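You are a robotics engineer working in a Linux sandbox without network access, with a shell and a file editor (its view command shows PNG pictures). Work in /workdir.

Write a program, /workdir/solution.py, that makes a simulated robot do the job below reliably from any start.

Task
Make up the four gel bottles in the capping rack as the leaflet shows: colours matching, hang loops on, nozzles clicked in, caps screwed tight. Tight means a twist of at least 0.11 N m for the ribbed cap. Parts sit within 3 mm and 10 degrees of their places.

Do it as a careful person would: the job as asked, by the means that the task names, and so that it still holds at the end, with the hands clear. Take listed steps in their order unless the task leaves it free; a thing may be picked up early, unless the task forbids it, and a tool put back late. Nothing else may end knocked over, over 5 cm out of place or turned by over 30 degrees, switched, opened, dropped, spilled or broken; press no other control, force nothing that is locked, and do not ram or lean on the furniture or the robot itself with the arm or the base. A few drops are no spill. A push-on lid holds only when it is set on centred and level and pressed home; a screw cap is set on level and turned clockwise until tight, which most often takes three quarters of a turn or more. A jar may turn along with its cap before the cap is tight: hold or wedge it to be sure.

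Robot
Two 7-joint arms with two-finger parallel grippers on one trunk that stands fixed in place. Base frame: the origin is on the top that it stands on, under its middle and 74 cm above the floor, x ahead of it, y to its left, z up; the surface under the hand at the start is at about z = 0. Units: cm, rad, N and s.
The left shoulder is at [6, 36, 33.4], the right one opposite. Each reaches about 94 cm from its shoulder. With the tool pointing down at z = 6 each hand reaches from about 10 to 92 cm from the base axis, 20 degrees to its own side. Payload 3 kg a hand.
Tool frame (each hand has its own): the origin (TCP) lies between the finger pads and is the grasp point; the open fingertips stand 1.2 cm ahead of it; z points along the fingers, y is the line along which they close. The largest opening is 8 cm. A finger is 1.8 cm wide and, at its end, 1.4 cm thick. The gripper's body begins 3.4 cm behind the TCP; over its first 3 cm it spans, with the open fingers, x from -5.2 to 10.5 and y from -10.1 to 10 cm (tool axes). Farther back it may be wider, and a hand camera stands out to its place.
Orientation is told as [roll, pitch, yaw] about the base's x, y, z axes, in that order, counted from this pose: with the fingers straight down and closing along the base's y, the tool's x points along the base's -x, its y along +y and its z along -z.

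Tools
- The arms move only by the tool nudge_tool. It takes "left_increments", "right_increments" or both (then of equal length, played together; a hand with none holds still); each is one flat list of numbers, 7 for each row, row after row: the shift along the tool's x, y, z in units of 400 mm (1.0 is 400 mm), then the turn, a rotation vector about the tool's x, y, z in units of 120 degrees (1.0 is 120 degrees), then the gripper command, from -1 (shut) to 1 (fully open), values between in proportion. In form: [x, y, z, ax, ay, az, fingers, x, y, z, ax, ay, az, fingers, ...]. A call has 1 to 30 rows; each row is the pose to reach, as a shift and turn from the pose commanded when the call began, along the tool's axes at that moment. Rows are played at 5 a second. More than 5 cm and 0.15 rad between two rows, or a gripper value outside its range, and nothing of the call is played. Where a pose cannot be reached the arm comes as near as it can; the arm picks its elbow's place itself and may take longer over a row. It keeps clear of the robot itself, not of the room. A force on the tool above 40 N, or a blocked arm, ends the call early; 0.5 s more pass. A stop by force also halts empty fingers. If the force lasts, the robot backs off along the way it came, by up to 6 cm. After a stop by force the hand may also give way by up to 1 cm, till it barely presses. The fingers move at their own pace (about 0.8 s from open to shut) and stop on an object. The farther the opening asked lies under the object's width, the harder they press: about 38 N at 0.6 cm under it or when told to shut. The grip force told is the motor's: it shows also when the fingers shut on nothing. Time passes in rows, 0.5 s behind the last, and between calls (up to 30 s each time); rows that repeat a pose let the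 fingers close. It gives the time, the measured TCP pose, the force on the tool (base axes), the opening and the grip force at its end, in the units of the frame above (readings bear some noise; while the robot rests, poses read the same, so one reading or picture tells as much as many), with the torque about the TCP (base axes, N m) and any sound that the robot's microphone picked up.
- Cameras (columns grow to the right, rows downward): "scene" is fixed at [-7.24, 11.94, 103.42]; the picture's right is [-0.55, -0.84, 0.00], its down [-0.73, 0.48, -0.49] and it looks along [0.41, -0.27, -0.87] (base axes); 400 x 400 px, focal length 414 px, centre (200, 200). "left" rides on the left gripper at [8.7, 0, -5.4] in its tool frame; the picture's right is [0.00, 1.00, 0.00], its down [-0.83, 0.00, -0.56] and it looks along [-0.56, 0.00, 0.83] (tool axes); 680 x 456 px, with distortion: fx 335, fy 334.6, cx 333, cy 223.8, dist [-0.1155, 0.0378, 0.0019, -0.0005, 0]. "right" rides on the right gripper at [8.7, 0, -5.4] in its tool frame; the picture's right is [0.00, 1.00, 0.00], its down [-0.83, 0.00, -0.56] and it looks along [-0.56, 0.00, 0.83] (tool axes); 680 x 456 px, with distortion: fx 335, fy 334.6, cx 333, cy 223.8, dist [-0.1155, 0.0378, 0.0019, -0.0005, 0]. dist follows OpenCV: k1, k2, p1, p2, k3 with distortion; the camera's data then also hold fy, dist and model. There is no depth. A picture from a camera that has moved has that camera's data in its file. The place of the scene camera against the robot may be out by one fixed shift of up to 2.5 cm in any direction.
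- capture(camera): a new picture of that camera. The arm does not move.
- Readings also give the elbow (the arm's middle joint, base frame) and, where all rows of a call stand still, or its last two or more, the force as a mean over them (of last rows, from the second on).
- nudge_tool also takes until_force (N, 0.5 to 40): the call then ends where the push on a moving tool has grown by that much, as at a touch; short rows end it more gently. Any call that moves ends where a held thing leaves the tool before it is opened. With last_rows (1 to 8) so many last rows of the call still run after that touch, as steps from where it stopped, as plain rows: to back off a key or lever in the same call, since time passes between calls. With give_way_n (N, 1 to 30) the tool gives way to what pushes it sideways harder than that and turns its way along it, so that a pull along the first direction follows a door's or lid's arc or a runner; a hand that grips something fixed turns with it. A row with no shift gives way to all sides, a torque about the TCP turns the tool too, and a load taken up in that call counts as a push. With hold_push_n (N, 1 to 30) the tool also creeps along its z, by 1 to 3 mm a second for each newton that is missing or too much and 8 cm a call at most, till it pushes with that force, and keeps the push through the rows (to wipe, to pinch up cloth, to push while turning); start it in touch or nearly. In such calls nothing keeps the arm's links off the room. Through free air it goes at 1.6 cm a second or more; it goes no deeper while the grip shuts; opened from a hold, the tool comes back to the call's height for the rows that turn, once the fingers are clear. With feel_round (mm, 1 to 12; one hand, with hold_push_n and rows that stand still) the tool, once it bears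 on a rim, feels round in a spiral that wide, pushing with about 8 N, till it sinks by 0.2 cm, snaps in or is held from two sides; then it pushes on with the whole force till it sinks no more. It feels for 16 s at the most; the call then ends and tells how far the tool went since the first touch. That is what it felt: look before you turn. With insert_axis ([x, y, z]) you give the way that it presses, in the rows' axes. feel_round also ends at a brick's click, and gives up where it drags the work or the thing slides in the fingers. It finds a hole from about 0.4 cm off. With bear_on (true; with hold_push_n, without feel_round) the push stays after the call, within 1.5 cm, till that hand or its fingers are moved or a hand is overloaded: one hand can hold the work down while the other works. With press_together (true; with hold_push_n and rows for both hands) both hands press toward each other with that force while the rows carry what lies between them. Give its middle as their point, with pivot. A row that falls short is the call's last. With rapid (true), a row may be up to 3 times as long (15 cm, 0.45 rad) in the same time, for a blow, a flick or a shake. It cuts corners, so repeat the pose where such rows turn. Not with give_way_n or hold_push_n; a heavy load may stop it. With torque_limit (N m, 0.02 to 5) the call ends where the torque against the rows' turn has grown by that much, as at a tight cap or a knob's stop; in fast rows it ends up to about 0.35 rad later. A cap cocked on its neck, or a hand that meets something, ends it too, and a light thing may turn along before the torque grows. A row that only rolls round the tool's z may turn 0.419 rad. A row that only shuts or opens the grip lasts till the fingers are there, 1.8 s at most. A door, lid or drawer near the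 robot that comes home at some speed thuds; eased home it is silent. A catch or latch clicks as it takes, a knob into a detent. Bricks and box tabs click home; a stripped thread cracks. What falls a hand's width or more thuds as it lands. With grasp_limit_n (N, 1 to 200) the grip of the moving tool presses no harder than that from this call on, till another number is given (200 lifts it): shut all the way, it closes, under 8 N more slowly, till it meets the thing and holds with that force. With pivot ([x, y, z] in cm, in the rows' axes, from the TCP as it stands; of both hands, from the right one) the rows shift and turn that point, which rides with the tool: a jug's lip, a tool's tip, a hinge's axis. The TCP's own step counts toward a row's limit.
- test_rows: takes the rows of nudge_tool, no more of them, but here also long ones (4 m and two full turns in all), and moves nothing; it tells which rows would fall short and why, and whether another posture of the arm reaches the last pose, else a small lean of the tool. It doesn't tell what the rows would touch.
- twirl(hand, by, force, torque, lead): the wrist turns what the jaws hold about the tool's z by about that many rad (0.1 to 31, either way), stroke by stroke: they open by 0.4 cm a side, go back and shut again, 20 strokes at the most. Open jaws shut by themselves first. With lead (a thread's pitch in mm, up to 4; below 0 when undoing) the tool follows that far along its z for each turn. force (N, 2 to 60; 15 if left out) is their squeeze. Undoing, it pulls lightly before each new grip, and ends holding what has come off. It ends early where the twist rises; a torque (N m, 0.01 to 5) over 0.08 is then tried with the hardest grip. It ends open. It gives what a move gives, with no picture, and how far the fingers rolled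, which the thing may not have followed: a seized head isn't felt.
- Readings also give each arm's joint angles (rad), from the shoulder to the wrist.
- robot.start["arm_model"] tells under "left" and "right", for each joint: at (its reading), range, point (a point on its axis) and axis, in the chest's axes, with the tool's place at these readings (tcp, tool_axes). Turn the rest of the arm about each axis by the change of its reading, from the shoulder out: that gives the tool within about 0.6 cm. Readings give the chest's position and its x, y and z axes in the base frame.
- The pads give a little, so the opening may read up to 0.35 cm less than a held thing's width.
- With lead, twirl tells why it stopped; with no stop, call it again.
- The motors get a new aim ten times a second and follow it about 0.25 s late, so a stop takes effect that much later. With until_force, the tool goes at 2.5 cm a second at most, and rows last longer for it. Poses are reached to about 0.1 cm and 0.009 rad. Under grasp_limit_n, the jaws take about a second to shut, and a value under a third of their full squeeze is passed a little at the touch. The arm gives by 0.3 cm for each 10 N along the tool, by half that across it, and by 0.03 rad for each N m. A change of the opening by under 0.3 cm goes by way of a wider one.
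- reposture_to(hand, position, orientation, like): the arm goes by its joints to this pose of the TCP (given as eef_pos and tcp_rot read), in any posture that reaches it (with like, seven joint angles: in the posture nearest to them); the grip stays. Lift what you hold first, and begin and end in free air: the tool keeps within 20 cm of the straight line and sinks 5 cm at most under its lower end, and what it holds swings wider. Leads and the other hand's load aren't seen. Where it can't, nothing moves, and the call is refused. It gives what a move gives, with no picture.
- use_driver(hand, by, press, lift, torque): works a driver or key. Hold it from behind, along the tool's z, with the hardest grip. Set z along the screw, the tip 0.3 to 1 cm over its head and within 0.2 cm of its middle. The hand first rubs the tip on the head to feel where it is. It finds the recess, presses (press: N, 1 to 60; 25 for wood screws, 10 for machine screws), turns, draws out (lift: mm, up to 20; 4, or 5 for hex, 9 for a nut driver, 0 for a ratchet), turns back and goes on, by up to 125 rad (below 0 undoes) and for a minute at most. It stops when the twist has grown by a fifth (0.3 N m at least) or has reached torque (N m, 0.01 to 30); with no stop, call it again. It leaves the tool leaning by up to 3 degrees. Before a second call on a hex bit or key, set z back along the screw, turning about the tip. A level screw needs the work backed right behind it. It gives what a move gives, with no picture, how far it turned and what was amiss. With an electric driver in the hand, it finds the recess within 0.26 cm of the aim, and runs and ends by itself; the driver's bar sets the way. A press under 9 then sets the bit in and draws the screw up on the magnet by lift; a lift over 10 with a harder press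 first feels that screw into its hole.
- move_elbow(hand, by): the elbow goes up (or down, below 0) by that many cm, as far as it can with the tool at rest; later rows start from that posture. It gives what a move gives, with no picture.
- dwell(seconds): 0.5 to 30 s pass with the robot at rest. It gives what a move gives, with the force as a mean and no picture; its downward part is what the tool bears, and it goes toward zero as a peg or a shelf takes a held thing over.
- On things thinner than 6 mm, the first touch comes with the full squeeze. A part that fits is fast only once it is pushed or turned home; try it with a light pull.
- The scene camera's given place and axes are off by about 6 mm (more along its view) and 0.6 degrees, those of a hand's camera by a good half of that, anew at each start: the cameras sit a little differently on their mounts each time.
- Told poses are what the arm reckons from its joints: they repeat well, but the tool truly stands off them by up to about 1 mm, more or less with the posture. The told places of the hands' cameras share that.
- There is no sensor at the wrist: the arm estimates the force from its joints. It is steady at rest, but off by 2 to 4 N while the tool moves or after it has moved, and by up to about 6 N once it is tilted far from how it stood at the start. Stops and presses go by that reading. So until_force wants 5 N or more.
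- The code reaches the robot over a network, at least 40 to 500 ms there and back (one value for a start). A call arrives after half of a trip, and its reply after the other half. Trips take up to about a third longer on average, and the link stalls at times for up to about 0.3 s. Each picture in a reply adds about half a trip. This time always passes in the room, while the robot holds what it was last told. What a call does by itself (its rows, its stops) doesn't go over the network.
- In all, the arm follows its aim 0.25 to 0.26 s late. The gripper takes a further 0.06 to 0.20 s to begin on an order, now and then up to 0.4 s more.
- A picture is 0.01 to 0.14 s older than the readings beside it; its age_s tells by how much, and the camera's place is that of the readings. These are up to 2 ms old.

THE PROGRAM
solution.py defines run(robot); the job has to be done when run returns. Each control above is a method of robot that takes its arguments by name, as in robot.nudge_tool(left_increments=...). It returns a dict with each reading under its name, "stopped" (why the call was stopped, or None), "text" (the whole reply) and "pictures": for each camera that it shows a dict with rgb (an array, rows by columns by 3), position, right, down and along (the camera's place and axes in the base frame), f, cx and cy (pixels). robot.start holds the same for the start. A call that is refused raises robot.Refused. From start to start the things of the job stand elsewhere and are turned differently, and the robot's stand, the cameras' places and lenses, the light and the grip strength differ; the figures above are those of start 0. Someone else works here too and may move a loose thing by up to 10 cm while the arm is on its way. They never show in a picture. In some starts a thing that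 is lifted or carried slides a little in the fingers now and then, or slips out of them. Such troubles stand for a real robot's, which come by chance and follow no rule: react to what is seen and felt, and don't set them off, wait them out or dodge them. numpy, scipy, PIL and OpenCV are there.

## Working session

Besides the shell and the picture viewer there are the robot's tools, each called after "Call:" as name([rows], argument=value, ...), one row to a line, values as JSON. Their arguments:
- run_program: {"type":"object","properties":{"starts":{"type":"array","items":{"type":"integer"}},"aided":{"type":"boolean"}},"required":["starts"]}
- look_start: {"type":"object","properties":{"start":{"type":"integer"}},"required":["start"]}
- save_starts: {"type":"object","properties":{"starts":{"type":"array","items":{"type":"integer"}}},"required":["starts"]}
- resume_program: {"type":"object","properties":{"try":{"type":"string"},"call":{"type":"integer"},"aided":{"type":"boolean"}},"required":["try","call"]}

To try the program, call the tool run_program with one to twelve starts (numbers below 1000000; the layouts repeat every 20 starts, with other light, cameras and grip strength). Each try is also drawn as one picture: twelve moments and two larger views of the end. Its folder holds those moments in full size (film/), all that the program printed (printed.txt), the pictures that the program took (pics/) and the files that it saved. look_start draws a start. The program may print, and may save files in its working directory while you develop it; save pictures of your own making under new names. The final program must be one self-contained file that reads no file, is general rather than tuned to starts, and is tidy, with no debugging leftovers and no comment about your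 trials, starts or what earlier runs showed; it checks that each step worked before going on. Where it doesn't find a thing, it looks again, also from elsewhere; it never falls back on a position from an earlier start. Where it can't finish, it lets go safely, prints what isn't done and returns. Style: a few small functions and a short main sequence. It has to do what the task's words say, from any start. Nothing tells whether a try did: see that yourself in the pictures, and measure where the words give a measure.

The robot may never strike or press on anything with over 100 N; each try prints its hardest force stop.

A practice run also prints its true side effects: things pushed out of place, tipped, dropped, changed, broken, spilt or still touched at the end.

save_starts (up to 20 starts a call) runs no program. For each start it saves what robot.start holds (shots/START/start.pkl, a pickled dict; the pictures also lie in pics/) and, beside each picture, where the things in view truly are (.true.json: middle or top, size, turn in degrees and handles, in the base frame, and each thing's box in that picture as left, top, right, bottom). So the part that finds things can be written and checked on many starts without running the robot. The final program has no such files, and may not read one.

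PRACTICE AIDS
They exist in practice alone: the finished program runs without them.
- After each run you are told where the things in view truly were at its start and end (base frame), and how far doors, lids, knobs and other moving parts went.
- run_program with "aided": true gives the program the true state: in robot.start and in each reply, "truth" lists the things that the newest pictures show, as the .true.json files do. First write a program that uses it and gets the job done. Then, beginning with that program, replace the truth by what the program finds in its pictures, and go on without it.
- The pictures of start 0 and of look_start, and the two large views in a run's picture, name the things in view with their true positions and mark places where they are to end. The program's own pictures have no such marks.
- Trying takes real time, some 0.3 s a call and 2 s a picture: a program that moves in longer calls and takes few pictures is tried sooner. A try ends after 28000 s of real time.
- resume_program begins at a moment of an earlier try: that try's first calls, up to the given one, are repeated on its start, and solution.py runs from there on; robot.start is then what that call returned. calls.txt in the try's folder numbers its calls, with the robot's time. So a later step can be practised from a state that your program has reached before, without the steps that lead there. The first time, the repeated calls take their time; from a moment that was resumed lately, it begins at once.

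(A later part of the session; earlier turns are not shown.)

```bash
cd /workdir; cat src/b_vision.py
```

```text
# ---------------------------------------------------------------- seeing

class View:
    """One picture of a hand camera, with the tool's pose and opening at that moment."""

    def __init__(self, picture, tool, gap, mount):
        self.image = picture['rgb'].astype(np.float32)
        self.lens = np.array([[picture['f'], 0, picture['cx']], [0, picture['fy'], picture['cy']], [0, 0, 1]])
        self.dist = np.array(picture['dist'], float)
        self.told = shift(*picture['position'])
        self.told[:3, :3] = Rotation.from_matrix(np.c_[picture['right'], picture['down'], picture['along']]).as_matrix()
        self.tool = tool
        self.remount(mount)
        self.shown = np.ones(self.image.shape[:2], np.float32)
        self.hide(carry(tool, corners(*box)) for box in finger_boxes(gap))

    def remount(self, mount):
        self.camera = self.told @ shift(*mount[:3]) @ turn(*mount[3:])

    def project(self, points):
        local = (points - self.camera[:3, 3]) @ self.camera[:3, :3]
        x, y = np.moveaxis(np.clip(local[..., :2] / np.maximum(local[..., 2:], .1), -2.5, 2.5), -1, 0)
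        k1, k2, p1, p2, k3 = self.dist
        r2 = x * x + y * y
        radial = 1 + r2 * (k1 + r2 * (k2 + r2 * k3))
        flat = np.stack([x * radial + 2 * p1 * x * y + p2 * (r2 + 2 * x * x),
                         y * radial + p1 * (r2 + 2 * y * y) + 2 * p2 * x * y], -1)
        return flat * np.diag(self.lens)[:2] + self.lens[:2, 2]

    def point_at(self, pixel, z):
        flat = cv2.undistortPoints(np.array([[pixel]], float), self.lens, self.dist).ravel()
        ray = self.camera[:3, :3] @ np.r_[flat, 1]
        return self.camera[:3, 3] + ray * (z - self.camera[2, 3]) / min(ray[2], -.05)

    def sample(self, image, pixels, outside=0):
        return cv2.remap(image, pixels.astype(np.float32), None, cv2.INTER_LINEAR, borderValue=outside)

    def hull(self, points):
        return cv2.convexHull(self.project(points).astype(np.float32))[:, 0]

    def mask(self, outlines):
        mask = np.zeros(self.image.shape[:2], np.uint8)
        for outline in outlines:
            cv2.fillPoly(mask, [np.round(outline).astype(np.int32)], 1)
        return mask

    def hide(self, bodies):
        """Leave out the pixels in which these convex bodies stand."""
        self.shown = self.shown * (1 - cv2.dilate(self.mask(map(self.hull, bodies)), np.ones((7, 7))))
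        self.evidences = {}
        return self

    def without(self, bodies):
        return copy(self).hide(bodies)

    def patch(self, pose, size):
        """Mask of a flat rectangle."""
        side = np.linspace(-.5, .5, 40)
        ring = np.vstack([np.c_[side, side * 0 - .5], np.c_[side * 0 + .5, side]])
        return self.mask([self.project(carry(pose, np.c_[np.vstack([ring, -ring]) * size, np.zeros(160)]))]) > 0

    def segment(self, mat):
        """Sort the pixels into the four colours and bare ground, with the mat as the grey reference."""
        smooth = cv2.GaussianBlur(self.image, (0, 0), 1.0)
        logs = np.log(smooth + 4)
        shown = self.shown > 0
        on_mat = self.patch(mat, MAT_SIZE) & shown
        grey = logs[on_mat][::7] if on_mat.sum() > 2000 else logs[::5, ::5].reshape(-1, 3)
        red, green, blue = np.moveaxis(logs - np.median(grey, 0), -1, 0)
        self.chroma = np.dstack([red - green - .045, blue - green + .05])
        self.strength, hue = norm(self.chroma, axis=2), np.arctan2(self.chroma[..., 1], self.chroma[..., 0])

        def tinted(about, within):
            return shown & (self.strength > .1) & (np.cos(hue - about) > np.cos(within))

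        wood = tinted(WOOD_HUE, .27) & (self.strength < .4)
        glare = (smooth.max(2) > 248) & ~on_mat
        self.colours = {name: tinted(about, .4) & ~wood & ~glare for name, about in HUES.items()}
        plain = ~np.any(list(self.colours.values()), 0)
        self.ground = wood | (plain & on_mat & (green < .4))
        self.whitish = plain & on_mat & ~wood & (green > .6)
        self.evidences = {}
        return self

    def evidence(self, kind, colour):
        """For each pixel, from 1 (shows such a part) to -1 (can't): bottles are pale, the rest vivid."""
        key = kind is BOTTLE, colour
        if key not in self.evidences:
            if kind is BOTTLE:
                tint = self.colours[colour] * np.clip((.42 - self.strength) / .1, -.5, 1) + .4 * self.whitish
            else:
                tint = self.colours[colour] * np.clip((self.strength - .17) / .1, -.3, 1) - .4 * self.whitish
            self.evidences[key] = np.float32(tint - self.ground) * self.shown
        return self.evidences[key]

    def seek_edges(self, pixels, normals, reach):
        """The strongest edge within reach along each normal, and a weight for it."""
        steps = np.arange(-reach - 2, reach + 2.01, .5)
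        lines = pixels[:, None] + steps[:, None] * normals[:, None]
        along = normals[:, None, ::-1] * (1, -1)
        profile = sum(self.sample(self.image, lines + k * along) for k in (-1.3, 0, 1.3)) / 3
        slope = norm(gaussian_filter1d(profile, 1.7, axis=1, order=1), axis=2)
        best = 2 + (slope * np.exp(-.5 * (steps / reach) ** 2))[:, 2:-2].argmax(1)
        rows = np.arange(len(best))[:, None]
        for _ in range(2):
            best = np.clip(best - 1 + slope[rows, best[:, None] + (-1, 0, 1)].argmax(1), 1, len(steps) - 2)
        before, peak, after = slope[rows, best[:, None] + (-1, 0, 1)].T
        offset = steps[best] + .25 * np.clip((after - before) / (2 * peak - before - after + 1e-9), -2, 2)
        weight = np.minimum(peak / 3, 1) * (self.sample(self.shown, lines).min(1) > .5)
        return pixels + offset[:, None] * normals, weight


def fit_edges(views, edges_of, pose_of, start, prior, reaches):
    """Move a model until its edges lie on those in the pictures.

    pose_of(values) gives the model's pose, edges_of(view, pose) its edge points with their normals
    in the picture, and prior(values) further residuals. Returns the values and the share of edge
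    points that fit.
    """
    values = np.array(start, float)
    for reach in reaches:
        pose, found = pose_of(values), []
        for view in views:
            points, normals = edges_of(view, pose)
            found.append((view, points, normals, *view.seek_edges(view.project(carry(pose, points)), normals, reach)))

        def misses(trial):
            moved = pose_of(trial)
            return np.concatenate([((view.project(carry(moved, points)) - edges) * normals).sum(1) * weight
                                   for view, points, normals, edges, weight in found])

        def residuals(trial):
            scale = max(.5, reach / 4)
            miss = misses(trial) / scale
            return np.r_[scale * np.sign(miss) * np.sqrt(np.log1p(miss ** 2)), prior(trial)]

        values = least_squares(residuals, values, max_nfev=25).x
    weights = np.concatenate([entry[-1] for entry in found])
    return values, (weights * (abs(misses(values)) < weights)).sum() / (weights.sum() + 10)


def rack_edges(view, pose):
    """The edges on the rack's top: its rim, the pockets and the colour patches."""
    outlines = [(0, 0, RACK_SIZE[0] / 2, RACK_SIZE[1] / 2, .4, 12, 40)]
    for y in POCKETS_Y:
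        outlines += [(0, y, 1.42, 1.92, .8, 4, 6), (PATCH_X, y, .555, 1.4, .25, 3, 6)]
    edges = []
    for (x, y, half_x, half_y, corner, count_x, count_y), side in product(outlines, (1, -1)):
        edges += [(x + side * half_x, y + u * (half_y - corner), 0, 0, 1, 0) for u in np.linspace(-1, 1, count_y)]
        edges += [(x + u * (half_x - corner), y + side * half_y, 0, 1, 0, 0) for u in np.linspace(-1, 1, count_x)]
    points, tangents = np.hsplit(np.array(edges), 2)
    along = view.project(carry(pose, points + .01 * tangents)) - view.project(carry(pose, points))
    return points, along[:, ::-1] * (-1, 1) / (norm(along, axis=1, keepdims=True) + 1e-9)


def part_edges(kind, view, pose):
    """Points of a part's outline as this view sees it, with their normals in the picture."""
    edges = []
    for group, inside in [(kind.solids, -1)] + [(rims, 1) for rims in kind.holes]:
        hulls = [view.hull(carry(pose, body)) for body in group]
        for body, own in zip(group, hulls):
            pixels = view.project(carry(pose, body)).astype(np.float32)
            order = cv2.convexHull(pixels, returnPoints=False).ravel()
            for a, b in zip(order, np.roll(order, -1)):
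                side = pixels[b] - pixels[a]
                count = max(1, int(norm(side) / 2.5))
                for u in (np.arange(count) + .5) / count:
                    pixel = (pixels[a] + u * side).tolist()
                    if all(hull is own or inside * cv2.pointPolygonTest(hull, pixel, True) > 2 + 1.5 * inside
                           for hull in hulls):
                        edges.append([*body[a] + u * (body[b] - body[a]), *side[::-1] * (1, -1) / (norm(side) + 1e-9)])
    return np.hsplit(np.array(edges), [3])


def find_rectangle(views, size, z, contrast, yaws):
    """Pose of a bright (contrast 1) or dark (-1) rectangle lying at height z."""
    cell = .25
    grid = np.stack(np.meshgrid(np.arange(0, 70, cell), np.arange(-70, 70, cell), z, indexing='ij'), -1)[:, :, 0]
    seen = [view.sample(view.shown, view.project(grid)) for view in views]
    logs = [view.sample(np.log(view.image.mean(2) + 4), view.project(grid)) for view in views]
    weight = (sum(seen) > .99).astype(np.float32)
    mosaic = sum(a * b for a, b in zip(seen, logs)) / np.maximum(sum(seen), .5) * weight
    half = int(max(size) / 2 / cell) + 12
    offsets = np.stack(np.meshgrid(*[np.arange(-half, half + 1) * cell] * 2, indexing='ij'), -1)

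    def mean_over(area):
        total, count = (cv2.filter2D(layer, -1, area.astype(np.float32), borderType=cv2.BORDER_CONSTANT)
                        for layer in (mosaic, weight))
        return total / np.maximum(count, 1), np.clip(count / area.sum(), 0, 1)

    best = (-np.inf, None)
    for yaw in yaws:
        beyond = (abs(offsets @ turn(z=yaw)[:2, :2]) - np.divide(size, 2)).max(2)
        (inner, share), (outer, _) = mean_over((beyond <= 0) & (beyond > -1.5)), mean_over((beyond > 0) & (beyond < 1.5))
        score = contrast * (inner - outer) * share ** .5
        if score.max() > best[0]:
            best = score.max(), shift(*grid.reshape(-1, 3)[score.argmax()]) @ turn(z=yaw)
    return best[1] if best[0] > .4 else None


def fit_rack(views, rack, reaches=(5, 3, 2)):
    def pose_of(values):
        return nudged(rack, *values)

    values, share = fit_edges(views, rack_edges, pose_of, np.zeros(4), lambda values: values * (2, 2, 5, 50), reaches)
    return pose_of(values), share


def fit_mount(views, rack):
    """How the camera truly sits on the hand, from views of the rack taken from several sides."""
    def pose_of(values):
        for view in views:
            view.remount(values[3:])
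        return nudged(rack, values[0], values[1], 0, values[2])

    values, share = fit_edges(views, rack_edges, pose_of, np.zeros(9),
                              lambda values: values[3:] * np.repeat([2, 100], 3), (14, 9, 6, 4, 3, 2, 2))
    return pose_of(values), values[3:], share


def silhouette(view, kind, pose, margin):
    """A window of the picture round a part, the part's mask in it, and its whole area."""
    hulls = [view.hull(carry(pose, body)) for body in kind.solids]
    size = np.array(view.image.shape[1::-1])
    low = np.clip(np.vstack(hulls).min(0).astype(int) - margin, 0, size - 1)
    high = np.clip(np.vstack(hulls).max(0).astype(int) + margin + 2, low + 1, size)

    def filled(outline):
        blank = np.zeros((high - low)[::-1], np.uint8)
        return cv2.fillConvexPoly(blank, ((outline - low) * 16).astype(np.int32), 1, shift=4) > 0

    inside = np.any([filled(hull) for hull in hulls], 0)
    for rims in kind.holes:
        inside &= ~np.all([filled(view.hull(carry(pose, rim))) for rim in rims], 0)
    return np.s_[low[1]:high[1], low[0]:high[0]], inside, max(inside.sum(), .7 * max(map(cv2.contourArea, hulls)), 1)


def agreement(view, kind, colour, pose):
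    """From 1 where the view shows just this part in this pose, over 0 (can't tell), to -1."""
    margin = 2 + int(.3 * view.lens[0, 0] / norm(pose[:3, 3] - view.camera[:3, 3]))
    window, inside, area = silhouette(view, kind, pose, margin)
    around = cv2.dilate(np.uint8(inside), np.ones((3, 3)), iterations=margin) > inside
    evidence = view.evidence(kind, colour)[window]
    return evidence[inside].sum() / area - .7 * np.maximum(evidence[around], 0).sum() / max(around.sum(), 10)


def blob_centres(view, kind, colour):
    mask = ((view.evidence(kind, colour) > .5) & view.colours[colour]).astype(np.uint8)
    mask = cv2.morphologyEx(cv2.morphologyEx(mask, cv2.MORPH_OPEN, np.ones((3, 3))), cv2.MORPH_CLOSE, np.ones((5, 5)))
    _, _, stats, centres = cv2.connectedComponentsWithStats(mask)
    return centres[1:][stats[1:, cv2.CC_STAT_AREA] > (100 if kind is BOTTLE else 30)]


def support(views, kind, colour, pose):
    """The views' summed agreement with a pose; clear views count most."""
    values = np.array([agreement(view, kind, colour, pose) for view in views])
    return values @ abs(values)


def turns(kind, pose):
    """The turn about the upright after which a part in this pose looks the same; 0 if it always does."""
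    return kind.repeat if abs(pose[2, 2]) > .5 else 2 * PI


def locate(views, kind, colour, rest, allowed):
    """The best support that the views give to a part that rests in this way, and its pose there."""
    def rated(pose):
        return support(views, kind, colour, pose) if allowed(pose) else -9, pose

    def climb(value, pose):
        for step in (.5, .25, .1):
            moves = np.diag([step, step, step * .7])[:3 if turns(kind, rest) else 2]
            for _ in range(5):
                better = best(rated(nudged(pose, x, y, 0, yaw, kind.middle)) for x, y, yaw in np.vstack([moves, -moves]))
                if better[0] <= value:
                    break
                value, pose = better
        return value, pose

    starts = []
    for view in views:
        for pixel in blob_centres(view, kind, colour):
            centre = view.point_at(pixel, carry(rest, kind.middle)[2])
            poses = [turn(z=yaw) @ rest for yaw in np.arange(0, turns(kind, rest) or .1, PI / 4)]
            poses = [shift(*centre - carry(pose, kind.middle)) @ pose for pose in poses]
            starts.append(best((agreement(view, kind, colour, pose), pose) for pose in poses if allowed(pose)))
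    starts = sorted((rated(pose) for value, pose in starts if value > -.1), key=lambda start: start[0])
    return best(climb(*start) for start in starts[-4:])


def refine(views, kind, pose):
    """Fit the outline of a part that rests on something level; returns its pose and the share that fits."""
    def pose_of(values):
        return nudged(pose, values[0], values[1], 0, values[2])

    values, share = fit_edges(views, partial(part_edges, kind), pose_of, np.zeros(3),
                              lambda values: values * (1, 1, 1 if turns(kind, pose) else 1000), (8, 5, 3, 2.5))
    return pose_of(values), share


def hollowness(views, pose):
    """Above 0 if the views show a cap's dark opening at what this pose takes for its top."""
    total = 0
    for view, (z, outward) in product(views, ((CAP.height, 1), (0, -1))):
        sight = view.camera[:3, 3] - carry(pose, np.array([0, 0, z]))
        if outward * sight @ pose[:3, 2] > .35 * norm(sight):
            rim, bore = (np.median(view.sample(view.image, view.project(carry(pose, lathe((z, radius))))[None]).sum(2))
                         for radius in (1, .5))
            total += outward * (np.log((rim + 1) / (bore + 1)) - .15)
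    return total


def fit_held(view, kind, colour, pose):
    """Fit a vivid part that may have slid between the pads, or a loop that may have tipped and turned too.

    Returns its pose and the share of its outline that fits.
    """
    pads = carry(pose, np.array([0, 0, kind.grip_z - .5]))
    closing, up = view.tool[:3, 1], pose[:3, 2]
    votes = 2 * view.evidence(kind, colour).clip(0, 1) - view.shown
    turns = product(np.arange(-4, 5) * .15, (0, -.2, .2)) if kind is LOOP else [(0, 0)]

    def pose_of(values):
        x, y, z, pitch, yaw = values
        moved = shift(*pads + x * np.cross(closing, up) + y * closing + z * up)
        return moved @ turn(*pitch * closing) @ shift(*-pads) @ pose @ turn(z=yaw)

    def prior(values):
        return values * ((40, 40, 3, 3, 3) if kind is LOOP else (40, 10, 3, 1000, 1000))

    def likelihood(values):
        window, inside, _ = silhouette(view, kind, pose_of(values), 0)
        return votes[window][inside].sum() - 20 * norm(prior(values))

    values = max((np.r_[0, 0, z, angles] for angles, z in product(turns, np.arange(-5, 5) * .2)), key=likelihood)
    tinted = copy(view)
    tinted.image = 80 * view.chroma
    for picture, reaches in ((tinted, (8, 5, 3)), (view, (2, 2))):
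        values, share = fit_edges([picture], partial(part_edges, kind), pose_of, values, prior, reaches)
    return pose_of(values * (1, 0, 1, 1, 1)), share
```

```bash
cd /workdir; cat src/c_arm.py src/d_bench.py
```

```text
# ---------------------------------------------------------------- the arms

GRIP_FORCE = 32
HAND_BOXES = [((-2.5, -10.1, -11), (2.5, 10.1, -3.4)), ((-5.2, -1.7, -9), (0, 1.7, -4.3)),
              ((7, -1.8, -8.5), (10.6, 1.8, -3.6)), ((0, -2, -11), (10.6, 2, -6))]


class Arm:
    """One arm: its kinematics, its last readings and its plain moves."""

    def __init__(self, robot, side):
        self.robot, self.side, self.sign = robot, side, 1 if side == 'left' else -1
        model, chest = robot.start['arm_model'][side], shift(*robot.start['chest position'])
        chest[:3, :3] = np.transpose(robot.start['chest axes'])
        self.zero, self.limits = np.array(model['at']), np.array(model['range'])
        self.pivots = carry(chest, np.array(model['point']))
        self.axes = np.array(model['axis']) @ chest[:3, :3].T
        self.axes /= norm(self.axes, axis=1, keepdims=True)
        self.tip = chest @ shift(*model['tcp'])
        self.tip[:3, :3] = Rotation.from_matrix(chest[:3, :3] @ np.transpose(model['tool_axes'])).as_matrix()
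        self.mount = np.zeros(6)    # correction of the camera's told pose
        self.rack = None            # the rack's pose as this arm reckons it
        self.load = None            # points of the held part, in the tool frame
        self.clicked = False        # a click was heard since the fingers last shut
        self.fingers = 1.0
        self.note(robot.start)
        self.aim = self.tool

    def forward(self, joints):
        """The tool's pose, and a point on each joint's axis with its direction."""
        turns = Rotation.from_rotvec(self.axes * (joints - self.zero)[:, None]).as_matrix()
        pose, pivots, axes = np.eye(4), [], []
        for pivot, axis, rotation in zip(self.pivots, self.axes, turns):
            pivots.append(carry(pose, pivot))
            axes.append(pose[:3, :3] @ axis)
            pose[:3, 3] += pose[:3, :3] @ (pivot - rotation @ pivot)
            pose[:3, :3] = pose[:3, :3] @ rotation
        return pose @ self.tip, np.array(pivots), np.array(axes)

    def solve(self, tool, near=None, spare=0.0):
        """Joint angles for a pose, elbow up and inside their ranges with something to spare, or None."""
        out = carry(tool, np.array([0, 0, -20.6])) - self.pivots[1]
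        if not 22 < norm(out) < 83:
            return None
        bearing = np.arctan2(out[1], out[0])
        roll = self.sign * (np.arctan2(-tool[0, 1], tool[1, 1]) - bearing)
        middle = self.limits[6].mean()
        roll = (roll - middle + PI) % (2 * PI) + middle - PI
        joints = np.array([-self.sign * bearing, .3, 0, 2.1, 0, .8, roll] if near is None else near)
        for _ in range(20):
            pose, pivots, axes = self.forward(joints)
            error = np.r_[(tool - pose)[:3, 3] / 40, cv2.Rodrigues((tool @ inv(pose))[:3, :3])[0].ravel()]
            if norm(error) < 5e-4:
                room = min(*np.ptp(self.limits, axis=1) / 2 - abs(joints - self.limits.mean(1)) - .04,
                           joints[3] - .55, joints[5] - .2, 1.55 - abs(joints[4]))
                return joints if room > spare else None
            jacobian = np.vstack([np.cross(axes, pose[:3, 3] - pivots).T / 40, axes.T]) * (1, 1, 0, 1, 1, 1, 1)
            step = jacobian.T @ np.linalg.solve(jacobian @ jacobian.T + 1e-4 * np.eye(6), error)
            joints = joints + step * min(1, .6 / abs(step).max())
        return None

    def links(self, joints):
        """The tool's pose, and spheres (x, y, z, radius) round the links from the elbow on."""
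        tool, pivots, axes = self.forward(joints)
        elbow, wrist, inward = pivots[3], pivots[5], -self.sign * axes[5]
        return tool, np.array([[*centre, radius] for centre, radius in [
            (elbow + 4.5 * axes[3], 7.5), (elbow - 4.5 * axes[3], 7.5), (pivots[2], 7),
            (.7 * elbow + .3 * wrist, 7), (.35 * elbow + .65 * wrist + 6 * inward, 6.5),
            (wrist + 7 * inward, 6.5), (wrist, 6.5),
            (carry(tool, np.array([0, 0, -22])), 5.8), (carry(tool, np.array([0, 0, -14])), 5.3)]])

    def column(self):
        """Spheres round the upright foot of the arm."""
        return np.array([[*self.pivots[1][:2], z, 7.5] for z in range(0, 36, 5)])

    def body(self):
        """Spheres round the whole arm as it stands, for the other one to keep clear of."""
        tool, pivots, axes = self.forward(self.joints)
        upper = [[*pivots[1] + side * 5.5 * axes[1], 7.5] for side in (1, -1)] + [[*pivots[1:3].mean(0), 7.5]]
        hand = carry(tool, np.vstack([corners(*box) for box in HAND_BOXES + finger_boxes(self.gap)]))
        return np.vstack([self.column(), upper, self.links(self.joints)[1], np.c_[hand, np.full(len(hand), 2)]])

    def note(self, reply):
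        self.reply = reply
        self.joints = np.array(reply[self.side + '_joint angles'], float)
        self.gap = reply[self.side + '_finger_gap']
        self.tool = shift(*reply[self.side + '_eef_pos'])
        self.tool[:3, :3] = Rotation.from_euler('xyz', reply[self.side + '_tcp_rot']).as_matrix() @ TOOL_DOWN[:3, :3]

    def call(self, control, **arguments):
        """Use one of the robot's controls; returns why it stopped early, or ''."""
        try:
            self.note(getattr(self.robot, control)(**arguments))
        except self.robot.Refused as refusal:
            raise Trouble(f'the {self.side} arm refused a move: {refusal}') from None
        self.clicked |= 'snap' in self.reply['text']
        self.aim = self.tool.copy()
        return self.reply['stopped'] or ''

    def swing(self, tool, joints):
        """Go to a pose by the joints, through free air; returns False if the robot finds no way."""
        angles = Rotation.from_matrix((tool @ TOOL_DOWN)[:3, :3]).as_euler('xyz')
        try:
            stopped = self.call('reposture_to', hand=self.side, position=tool[:3, 3].tolist(),
                                orientation=angles.tolist(), like=joints.tolist())
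        except Trouble:
            return False
        if stopped:
            raise Trouble(stopped)
        self.aim = tool
        return True

    def play(self, tool, step=2.5, rest=0, **options):
        """Send the rows of one straight move; returns whether a touch ended it."""
        start, way = self.aim, inv(self.aim) @ tool
        count = int(np.clip(np.ceil(max(norm(way[:3, 3]) / step, norm(turn_of(way)) / .12)), 1, 30 - rest))
        last = np.r_[way[:3, 3] / 40, turn_of(way) / np.radians(120)]
        rows = [[*last * min(k / count, 1), self.fingers] for k in range(1, count + rest + 1)]
        stopped = self.call('nudge_tool', **{self.side + '_increments': np.ravel(rows).tolist()}, **options)
        if not stopped:
            self.aim = tool
        elif 'asked' not in stopped:
            raise Trouble(stopped)
        else:   # after a touch the robot's aim stays on the line of the move
            line = (tool - start)[:3, 3]
            self.aim[:3, 3] = start[:3, 3] + line * ((self.tool - start)[:3, 3] @ line) / (line @ line + 1e-9)
        return bool(stopped)

    def distance(self, tool):
        return norm((self.tool - tool)[:3, 3])

    def move(self, tool):
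        """Go straight to a pose through free air."""
        for _ in range(2):
            self.play(tool)
            if self.distance(tool) < .2:
                return
            self.aim = self.tool
        if self.distance(tool) > .5:
            raise Trouble(f'the {self.side} arm fell short of {tool[:3, 3].round(1)}')

    def touch(self, tool, force=8, step=.2):
        """Go slowly towards a pose; returns whether something was met on the way."""
        return self.play(tool, step, until_force=force) or self.distance(tool) > .3

    def rise_to(self, z):
        if z > self.tool[2, 3] + .1:
            self.move(at_height(self.aim, z))

    def open(self, gap):
        self.fingers, self.load = min(gap / 4 - 1, 1), None
        if abs(self.gap - gap) > .2:
            self.play(self.aim, rest=1)

    def shut(self):
        self.fingers, self.clicked = -1.0, False
        self.play(self.aim, rest=1, grasp_limit_n=GRIP_FORCE)

    def twirl(self, by, **options):
        """Turn a cap stroke by stroke, following its thread; returns why it stopped."""
        stopped = self.call('twirl', hand=self.side, by=by, force=20, lead=2.5 * np.sign(by), **options)
        self.fingers = self.gap / 4 - 1
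        return stopped

    def look(self):
        return View(self.robot.capture(camera=self.side)['pictures'][self.side], self.tool, self.gap, self.mount)


# ---------------------------------------------------------------- the bench and the planning

LEAST_CLEARANCE = .25
FINGER_PLAY = 1.1
HOVER_Z = 12
HOOK_TILT = .5
HOME_YAWS = {BOTTLE: (PI / 2, -PI / 2), LOOP: (.07,)}    # the loop turns back a little with its cap


@dataclass(eq=False)
class Part:
    kind: Kind
    colour: str
    pose: np.ndarray = None     # None while it is held or not found
    done: bool = False
    moves: int = 0              # how often it has been set down on the mat
    unsure: bool = False        # it may have fallen over since it was last examined
    sent: 'Plan' = None         # the plan by which it last got as far as the rack
    failures: list = field(default_factory=list)    # plans that went wrong

    def __str__(self):
        return f'{self.colour} {self.kind.name}'

    def bodies(self):
        return [carry(self.pose, body) for body in self.kind.solids]


@dataclass
class Plan:
    part: Part
    arm: Arm
    grasp: np.ndarray           # the tool's pose in the part's frame
    width: float
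    cost: float
    homing: bool                # the part goes home, not just to a better place on the mat
    goal: np.ndarray = None
    tilt: float = 0.0           # further lean of the tool that the work at the goal needs
    held: np.ndarray = None     # the grasp as the part now sits in the fingers
    clicked: bool = False       # the part was heard to click in


def righted(pose, grasp):
    """The attitudes, nearer to upright by about a quarter turn, into which this grasp can swing a fallen part."""
    tool = pose @ grasp
    lean = lean_of(tool)
    swings = [-np.sign(lean) * (PI / 2 - short) for short in (0, .15, .26, .33, .5)[:4 if pose[2, 2] > -.5 else 5]]
    attitudes = [turn(*swing * tool[:3, 1]) @ shift(*-pose[:3, 3]) @ pose for swing in swings if -.8 < lean + swing < 1.3]
    return [attitude for attitude in attitudes if attitude[2, 2] > pose[2, 2] + .4 and abs(lean - .23) > .5]


def box_distance(boxes, pose, spheres):
    """Least distance from boxes, given in the frame of a pose, to spheres."""
    centres = carry(inv(pose), spheres[:, :3])
    near = norm(centres, axis=1) < 22 + spheres[:, 3]
    low, high = np.array(boxes).transpose(1, 0, 2)[:, :, None]
    beyond = np.maximum(np.maximum(low - centres[near], centres[near] - high), 0)
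    return (norm(beyond, axis=2) - spheres[near, 3]).min(initial=9)


class Bench:
    """What is known of the work place, and moves that keep clear of it."""

    def __init__(self, robot):
        self.arms = Arm(robot, 'right'), Arm(robot, 'left')
        self.parts = [Part(kind, colour) for kind in STEPS for colour in HUES]
        self.mat = None
        self.pockets = {}       # colour: y along the rack
        self.pegs = []
        self.upset = False      # something has gone wrong, so that parts may have fallen over
        self.active = self.arms[0]

    def other(self, arm):
        return self.arms[arm is self.arms[0]]

    def obstacles(self, arm, ignore=()):
        """Spheres for the robot's other members, and points for all that stands on the mat."""
        points = [body[::2] for part in self.parts if part.pose is not None and part not in ignore
                  for body in part.bodies()]
        points += [carry(peg, lathe((0, 1.1), (.8, .7))[::4]) for peg in self.pegs
                   if all(part.pose is None or norm((part.pose - peg)[:2, 3]) > 1 for part in ignore)]
        rack = arm.rack if arm.rack is not None else self.other(arm).rack
        if rack is not None:
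            grid = product(np.linspace(-.5, .5, 8) * RACK_SIZE[0], np.linspace(-.5, .5, 36) * RACK_SIZE[1], [0])
            points.append(carry(rack, np.array(list(grid))))
        points = np.vstack(points + [np.zeros((0, 3))])
        trunk = [(0, 0, 2, 5.3), (3.5, 0, 10, 3.5)] + [(0, 0, z, 2.5) for z in range(8, 100, 4)]
        members = np.vstack([trunk, arm.column(), self.other(arm).body()]) + (0, 0, 0, .7)
        return np.vstack([members, np.c_[points, np.zeros(len(points))]])

    def room_distance(self, points):
        """Distance to the side wall, the back wall, the leaflet that leans on it and the shelf above."""
        x, y, z = (points - ((30.9, -6.6, 0) if self.mat is None else (*self.mat[:2, 3], 0))).T
        return np.min([59.5 - y, 37.5 - x, .58 * z - .815 * (x - 18.2),
                       np.hypot(np.maximum(15 - x, 0), np.maximum(73 - z, 0))], 0)

    def hand_clearance(self, tool, gap, obstacles, load=None):
        boxes = HAND_BOXES + finger_boxes(gap) + ([] if load is None else [(load.min(0), load.max(0))])
        outer = carry(tool, np.vstack([corners(*box) for box in HAND_BOXES]))
        return min(box_distance(boxes, tool, obstacles), self.room_distance(outer).min(), outer[:, 2].min() - MAT_Z)

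    def link_clearance(self, spheres, obstacles):
        apart = norm(spheres[:, None, :3] - obstacles[:, :3], axis=2) - spheres[:, 3:] - obstacles[:, 3]
        return min(apart.min(), (self.room_distance(spheres[:, :3]) - spheres[:, 3]).min() - 1)

    def reaches(self, arm, tool, obstacles):
        """Whether the arm can come straight down to this pose from the hover height."""
        joints = None
        for z in np.linspace(0, max(HOVER_Z + 5 - tool[2, 3], 0), 3):
            joints = arm.solve(nudged(tool, z=z), joints, spare=.04)
            if joints is None or self.link_clearance(arm.links(joints)[1], obstacles) < 0:
                return False
        return True

    def travel(self, arm, tool):
        """Take an arm to a pose in free air, by way of other points if need be."""
        obstacles = self.obstacles(arm)
        hubs = [shift(x, y * arm.sign, z) @ TOOL_DOWN for x, y, z in ((44, 31, 32), (41, 10, 25), (35, -8, 22))]
        poses = [arm.tool, tool, nudged(arm.tool, z=5 * (arm.tool[2, 3] < 30)), nudged(tool, z=5), nudged(tool, 5, 0, 3)] + hubs
        postures = [arm.joints] + [arm.solve(pose) for pose in poses[1:]]

        def clearance(joints):
            pose, spheres = arm.links(joints)
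            return min(self.hand_clearance(pose, arm.gap, obstacles, arm.load), self.link_clearance(spheres, obstacles))

        @cache
        def clear(a, b):
            if postures[a] is None or postures[b] is None:
                return False
            least = min([.8] + [clearance(postures[end]) - .15 for end in {a, b} & {0, 1}])
            count = 2 + int(max(abs(postures[b] - postures[a]) * (35, 35, 20, 25, 10, 10, 6)))
            return (b != 1 or clearance(postures[1]) > -1) and all(
                clearance(joints) >= least for joints in np.linspace(postures[a], postures[b], count))

        here, refused = 0, set()
        while here != 1:
            routes = ((here, *via, 1) for count in range(4) for via in permutations(range(2, len(poses)), count))
            route = next((route for route in routes if here not in route[1:] and
                          all(leg not in refused and clear(*leg) for leg in zip(route, route[1:]))), None)
            if route is None:
                raise Trouble(f'the {arm.side} arm has no clear way to {tool[:3, 3].round(1)}')
            if arm.swing(poses[route[1]], postures[route[1]]):
                here = route[1]
            else:
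                refused.add(route[:2])

    def parking(self, arm):
        return shift(32, 35 * arm.sign, 53) @ turn(z=-arm.sign * PI / 2) @ TOOL_DOWN

    def park(self, arm):
        if norm((arm.tool - self.parking(arm))[:3, 3]) > 2:
            self.travel(arm, self.parking(arm))

    def engage(self, arm):
        """One arm works at a time; the other waits out of the way."""
        self.park(self.other(arm))
        self.active = arm
        return arm

    def obstacles_when_engaged(self, arm, ignore):
        other = self.other(arm)
        joints, other.joints = other.joints, other.solve(self.parking(other))
        obstacles = self.obstacles(arm, ignore)
        other.joints = joints
        return obstacles

    def descent_clearance(self, tool, width, obstacles):
        return min(self.hand_clearance(nudged(tool, z=z), width + FINGER_PLAY, obstacles) for z in (0, 2.5, 5, 9))

    def grasps(self, part):
        """Ways to hold a part, as (cost, grasp, width)."""
        kind = part.kind
        if not upright(part.pose):
            yield from self.fallen_grasps(part)
            return
        if kind is BOTTLE:
            sides = [(k * PI / 2, kind.widths[k % 2], 2.5 * (k % 2)) for k in range(4)]
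        elif kind is LOOP:
            sides = [(k * PI + off, kind.widths[0], 8 * abs(off)) for k in (0, 1) for off in np.arange(-3, 4) * .15]
        else:
            sides = [(k * PI / 12, kind.widths[0], 0) for k in range(24)]
        for (yaw, width, cost), lean in product(sides, (0, .15, -.15, .3, -.3, .45, -.45, .6, .75)):
            z = max(kind.grip_z, MAT_Z + 1.27 - part.pose[2, 3]) + 1.2 * (np.cos(lean) - 1) + .6 * abs(np.sin(lean))
            yield cost + 12 * abs(lean), turn(z=yaw) @ shift(z=z) @ turn(y=lean) @ TOOL_DOWN, width

    def fallen_grasps(self, part):
        """Ways to hold a fallen part across; those that lean far let the hand swing it up."""
        kind, axis = part.kind, part.pose[:3, 2]
        width = kind.widths[-1 if abs(part.pose[2, 1]) > .5 else 0]
        point = carry(part.pose, np.array([0, 0, .8 * kind.grip_z]))
        point[2] = max(point[2] + .6, MAT_Z + 1.6)
        yaws = np.arctan2(axis[1], axis[0]) + np.arange(0, 2 * PI, PI if axis[2] > -.5 else PI / 6)
        for yaw, lean in product(yaws, (-.42, -.3, 0, .3, .55, .8, .88)):
            grasp = inv(part.pose) @ shift(*point) @ turn(z=yaw) @ turn(y=lean) @ TOOL_DOWN
            yield 5 - 4 * abs(lean - .23) if righted(part.pose, grasp) else 12 + 4 * abs(lean), grasp, width

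    def home(self, part, arm):
        return arm.rack @ shift(0, self.pockets[part.colour], part.kind.home_z - RACK_Z)

    def homes(self, part, arm, grasp):
        """The poses that a part may have at home, each with a tilt of the tool."""
        place = self.home(part, arm)
        yaws = np.array([0, 6, 1, 5, 7, 11, 2, 4, 8, 10, 3, 9]) * PI / 6 - yaw_of(grasp)
        tilts = {LOOP: sorted((-HOOK_TILT, HOOK_TILT), key=lambda tilt: abs(lean_of(grasp) + tilt + .05)),
                 CAP: [-lean_of(grasp)]}.get(part.kind, [0])
        return [(place @ turn(z=yaw), tilt) for yaw, tilt in product(HOME_YAWS.get(part.kind, yaws), tilts)]

    def free_places(self, part):
        """Places on the mat with room around them, where both arms reach well."""
        places = np.array(list(product(np.arange(-12, 13, 3), np.arange(-30, 31, 3)))) + self.mat[:2, 3]
        room = norm(places[:, None] - self.obstacles(self.active, [part])[:, :2], axis=2).min(1)
        return places[np.argsort(norm(places - (42, 0), axis=1) / 10 - np.minimum(room, 8))[:6]]

    def set_downs(self, part, places, grasp, obstacles):
        """The poses in which a part may be left at these places: upright, or else with room to right it."""
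        fallen = part.pose is not None and not upright(part.pose)
        attitudes = righted(part.pose, grasp) if fallen else [np.eye(4)]
        for attitude, place, k in product(attitudes or [shift(*-part.pose[:3, 3]) @ part.pose], places, range(8)):
            pose = part.kind.resting(shift(*place) @ turn(z=k * PI / 4) @ attitude, MAT_Z)
            if attitudes or any(righted(pose, later) and self.descent_clearance(pose @ later, width, obstacles) > .5 and
                                any(self.reaches(arm, pose @ later, obstacles[-1:]) for arm in self.arms)
                                for _, later, width in self.fallen_grasps(Part(part.kind, part.colour, pose))):
                yield pose, 0

    def find_goal(self, plan, goals, obstacles):
        """Give the plan the first of these goals that its grasp suits; returns whether there is one."""
        for goal, tilt in goals:
            tools = [goal @ plan.grasp] + [nudged(goal, z=1) @ plan.grasp @ turn(y=tilt)] * bool(tilt)
            if all(self.descent_clearance(tool, plan.width, obstacles) > LEAST_CLEARANCE and
                   self.reaches(plan.arm, tool, obstacles) for tool in tools):
                plan.goal, plan.tilt = goal, tilt
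                return True
        return False

    def stack_under(self, part):
        return [other for other in self.parts if other.colour == part.colour and other.done and other is not part]

    def plan(self, part, homing):
        """The best arm and grasp that both pick the part up and bring it to a goal, or None."""
        if homing and not upright(part.pose):
            return None
        plans, around = [], {}
        for arm in self.arms:
            around[arm] = [self.obstacles_when_engaged(arm, [part] + more)
                           for more in ([], self.stack_under(part) * homing)]
            reach = norm(part.pose[:2, 3] - arm.pivots[1, :2])
            for cost, grasp, width in self.grasps(part):
                cost += (arm is not self.active) + max(reach - 66, 0) / 4 + 4 * part.moves * (not homing)
                cost += sum(1 + 3 * (norm((failed.grasp - grasp)[:3, :3]) < .5)
                            for failed in part.failures if failed.arm is arm)
                plans.append(Plan(part, arm, grasp, width, cost, homing))
        best, places = None, self.free_places(part)
        for plan in sorted(plans, key=lambda plan: plan.cost):
            if best and plan.cost >= best.cost:
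                break
            tool, (at_start, at_goal) = part.pose @ plan.grasp, around[plan.arm]
            room = self.descent_clearance(tool, plan.width, at_start)
            plan.cost += 5 * max(1 - room, 0)
            if room > LEAST_CLEARANCE and not (best and plan.cost >= best.cost) and self.reaches(plan.arm, tool, at_start):
                goals = self.homes(part, plan.arm, plan.grasp) if homing else \
                    self.set_downs(part, places, plan.grasp, at_goal)
                best = plan if self.find_goal(plan, goals, at_goal) else best
        return best

    def gets_hemmed_in(self, part):
        """Whether the part will be out of reach once the others of its step and before stand in the rack."""
        later = copy(self)
        later.parts = [part] + [
            Part(other.kind, other.colour, self.home(other, self.active) @ turn(z=HOME_YAWS.get(other.kind, [0])[0]), True)
            for other in self.parts if other is not part and STEPS.index(other.kind) <= STEPS.index(part.kind)]
        return not (later.plan(part, homing=True) or later.plan(part, homing=False))

    def choose(self, parts):
        """The easiest part to bring home; failing that, one to move to a better place or out of the way."""
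        loose = [part for part in self.parts if part.pose is not None and not part.done]
        parts = [part for part in parts if part in loose]
        near = [[other for other in loose if other not in parts and
                 any(norm((other.pose - part.pose)[:2, 3]) < reach for part in parts)] for reach in (5, 12)]
        for group, homing in ((parts, True), (parts, False), (near[0], False), (near[1], False)):
            plans = list(filter(None, (self.plan(part, homing) for part in group)))
            if plans:
                return min(plans, key=lambda plan: plan.cost)
        raise Trouble('no part of this step can be reached')
```

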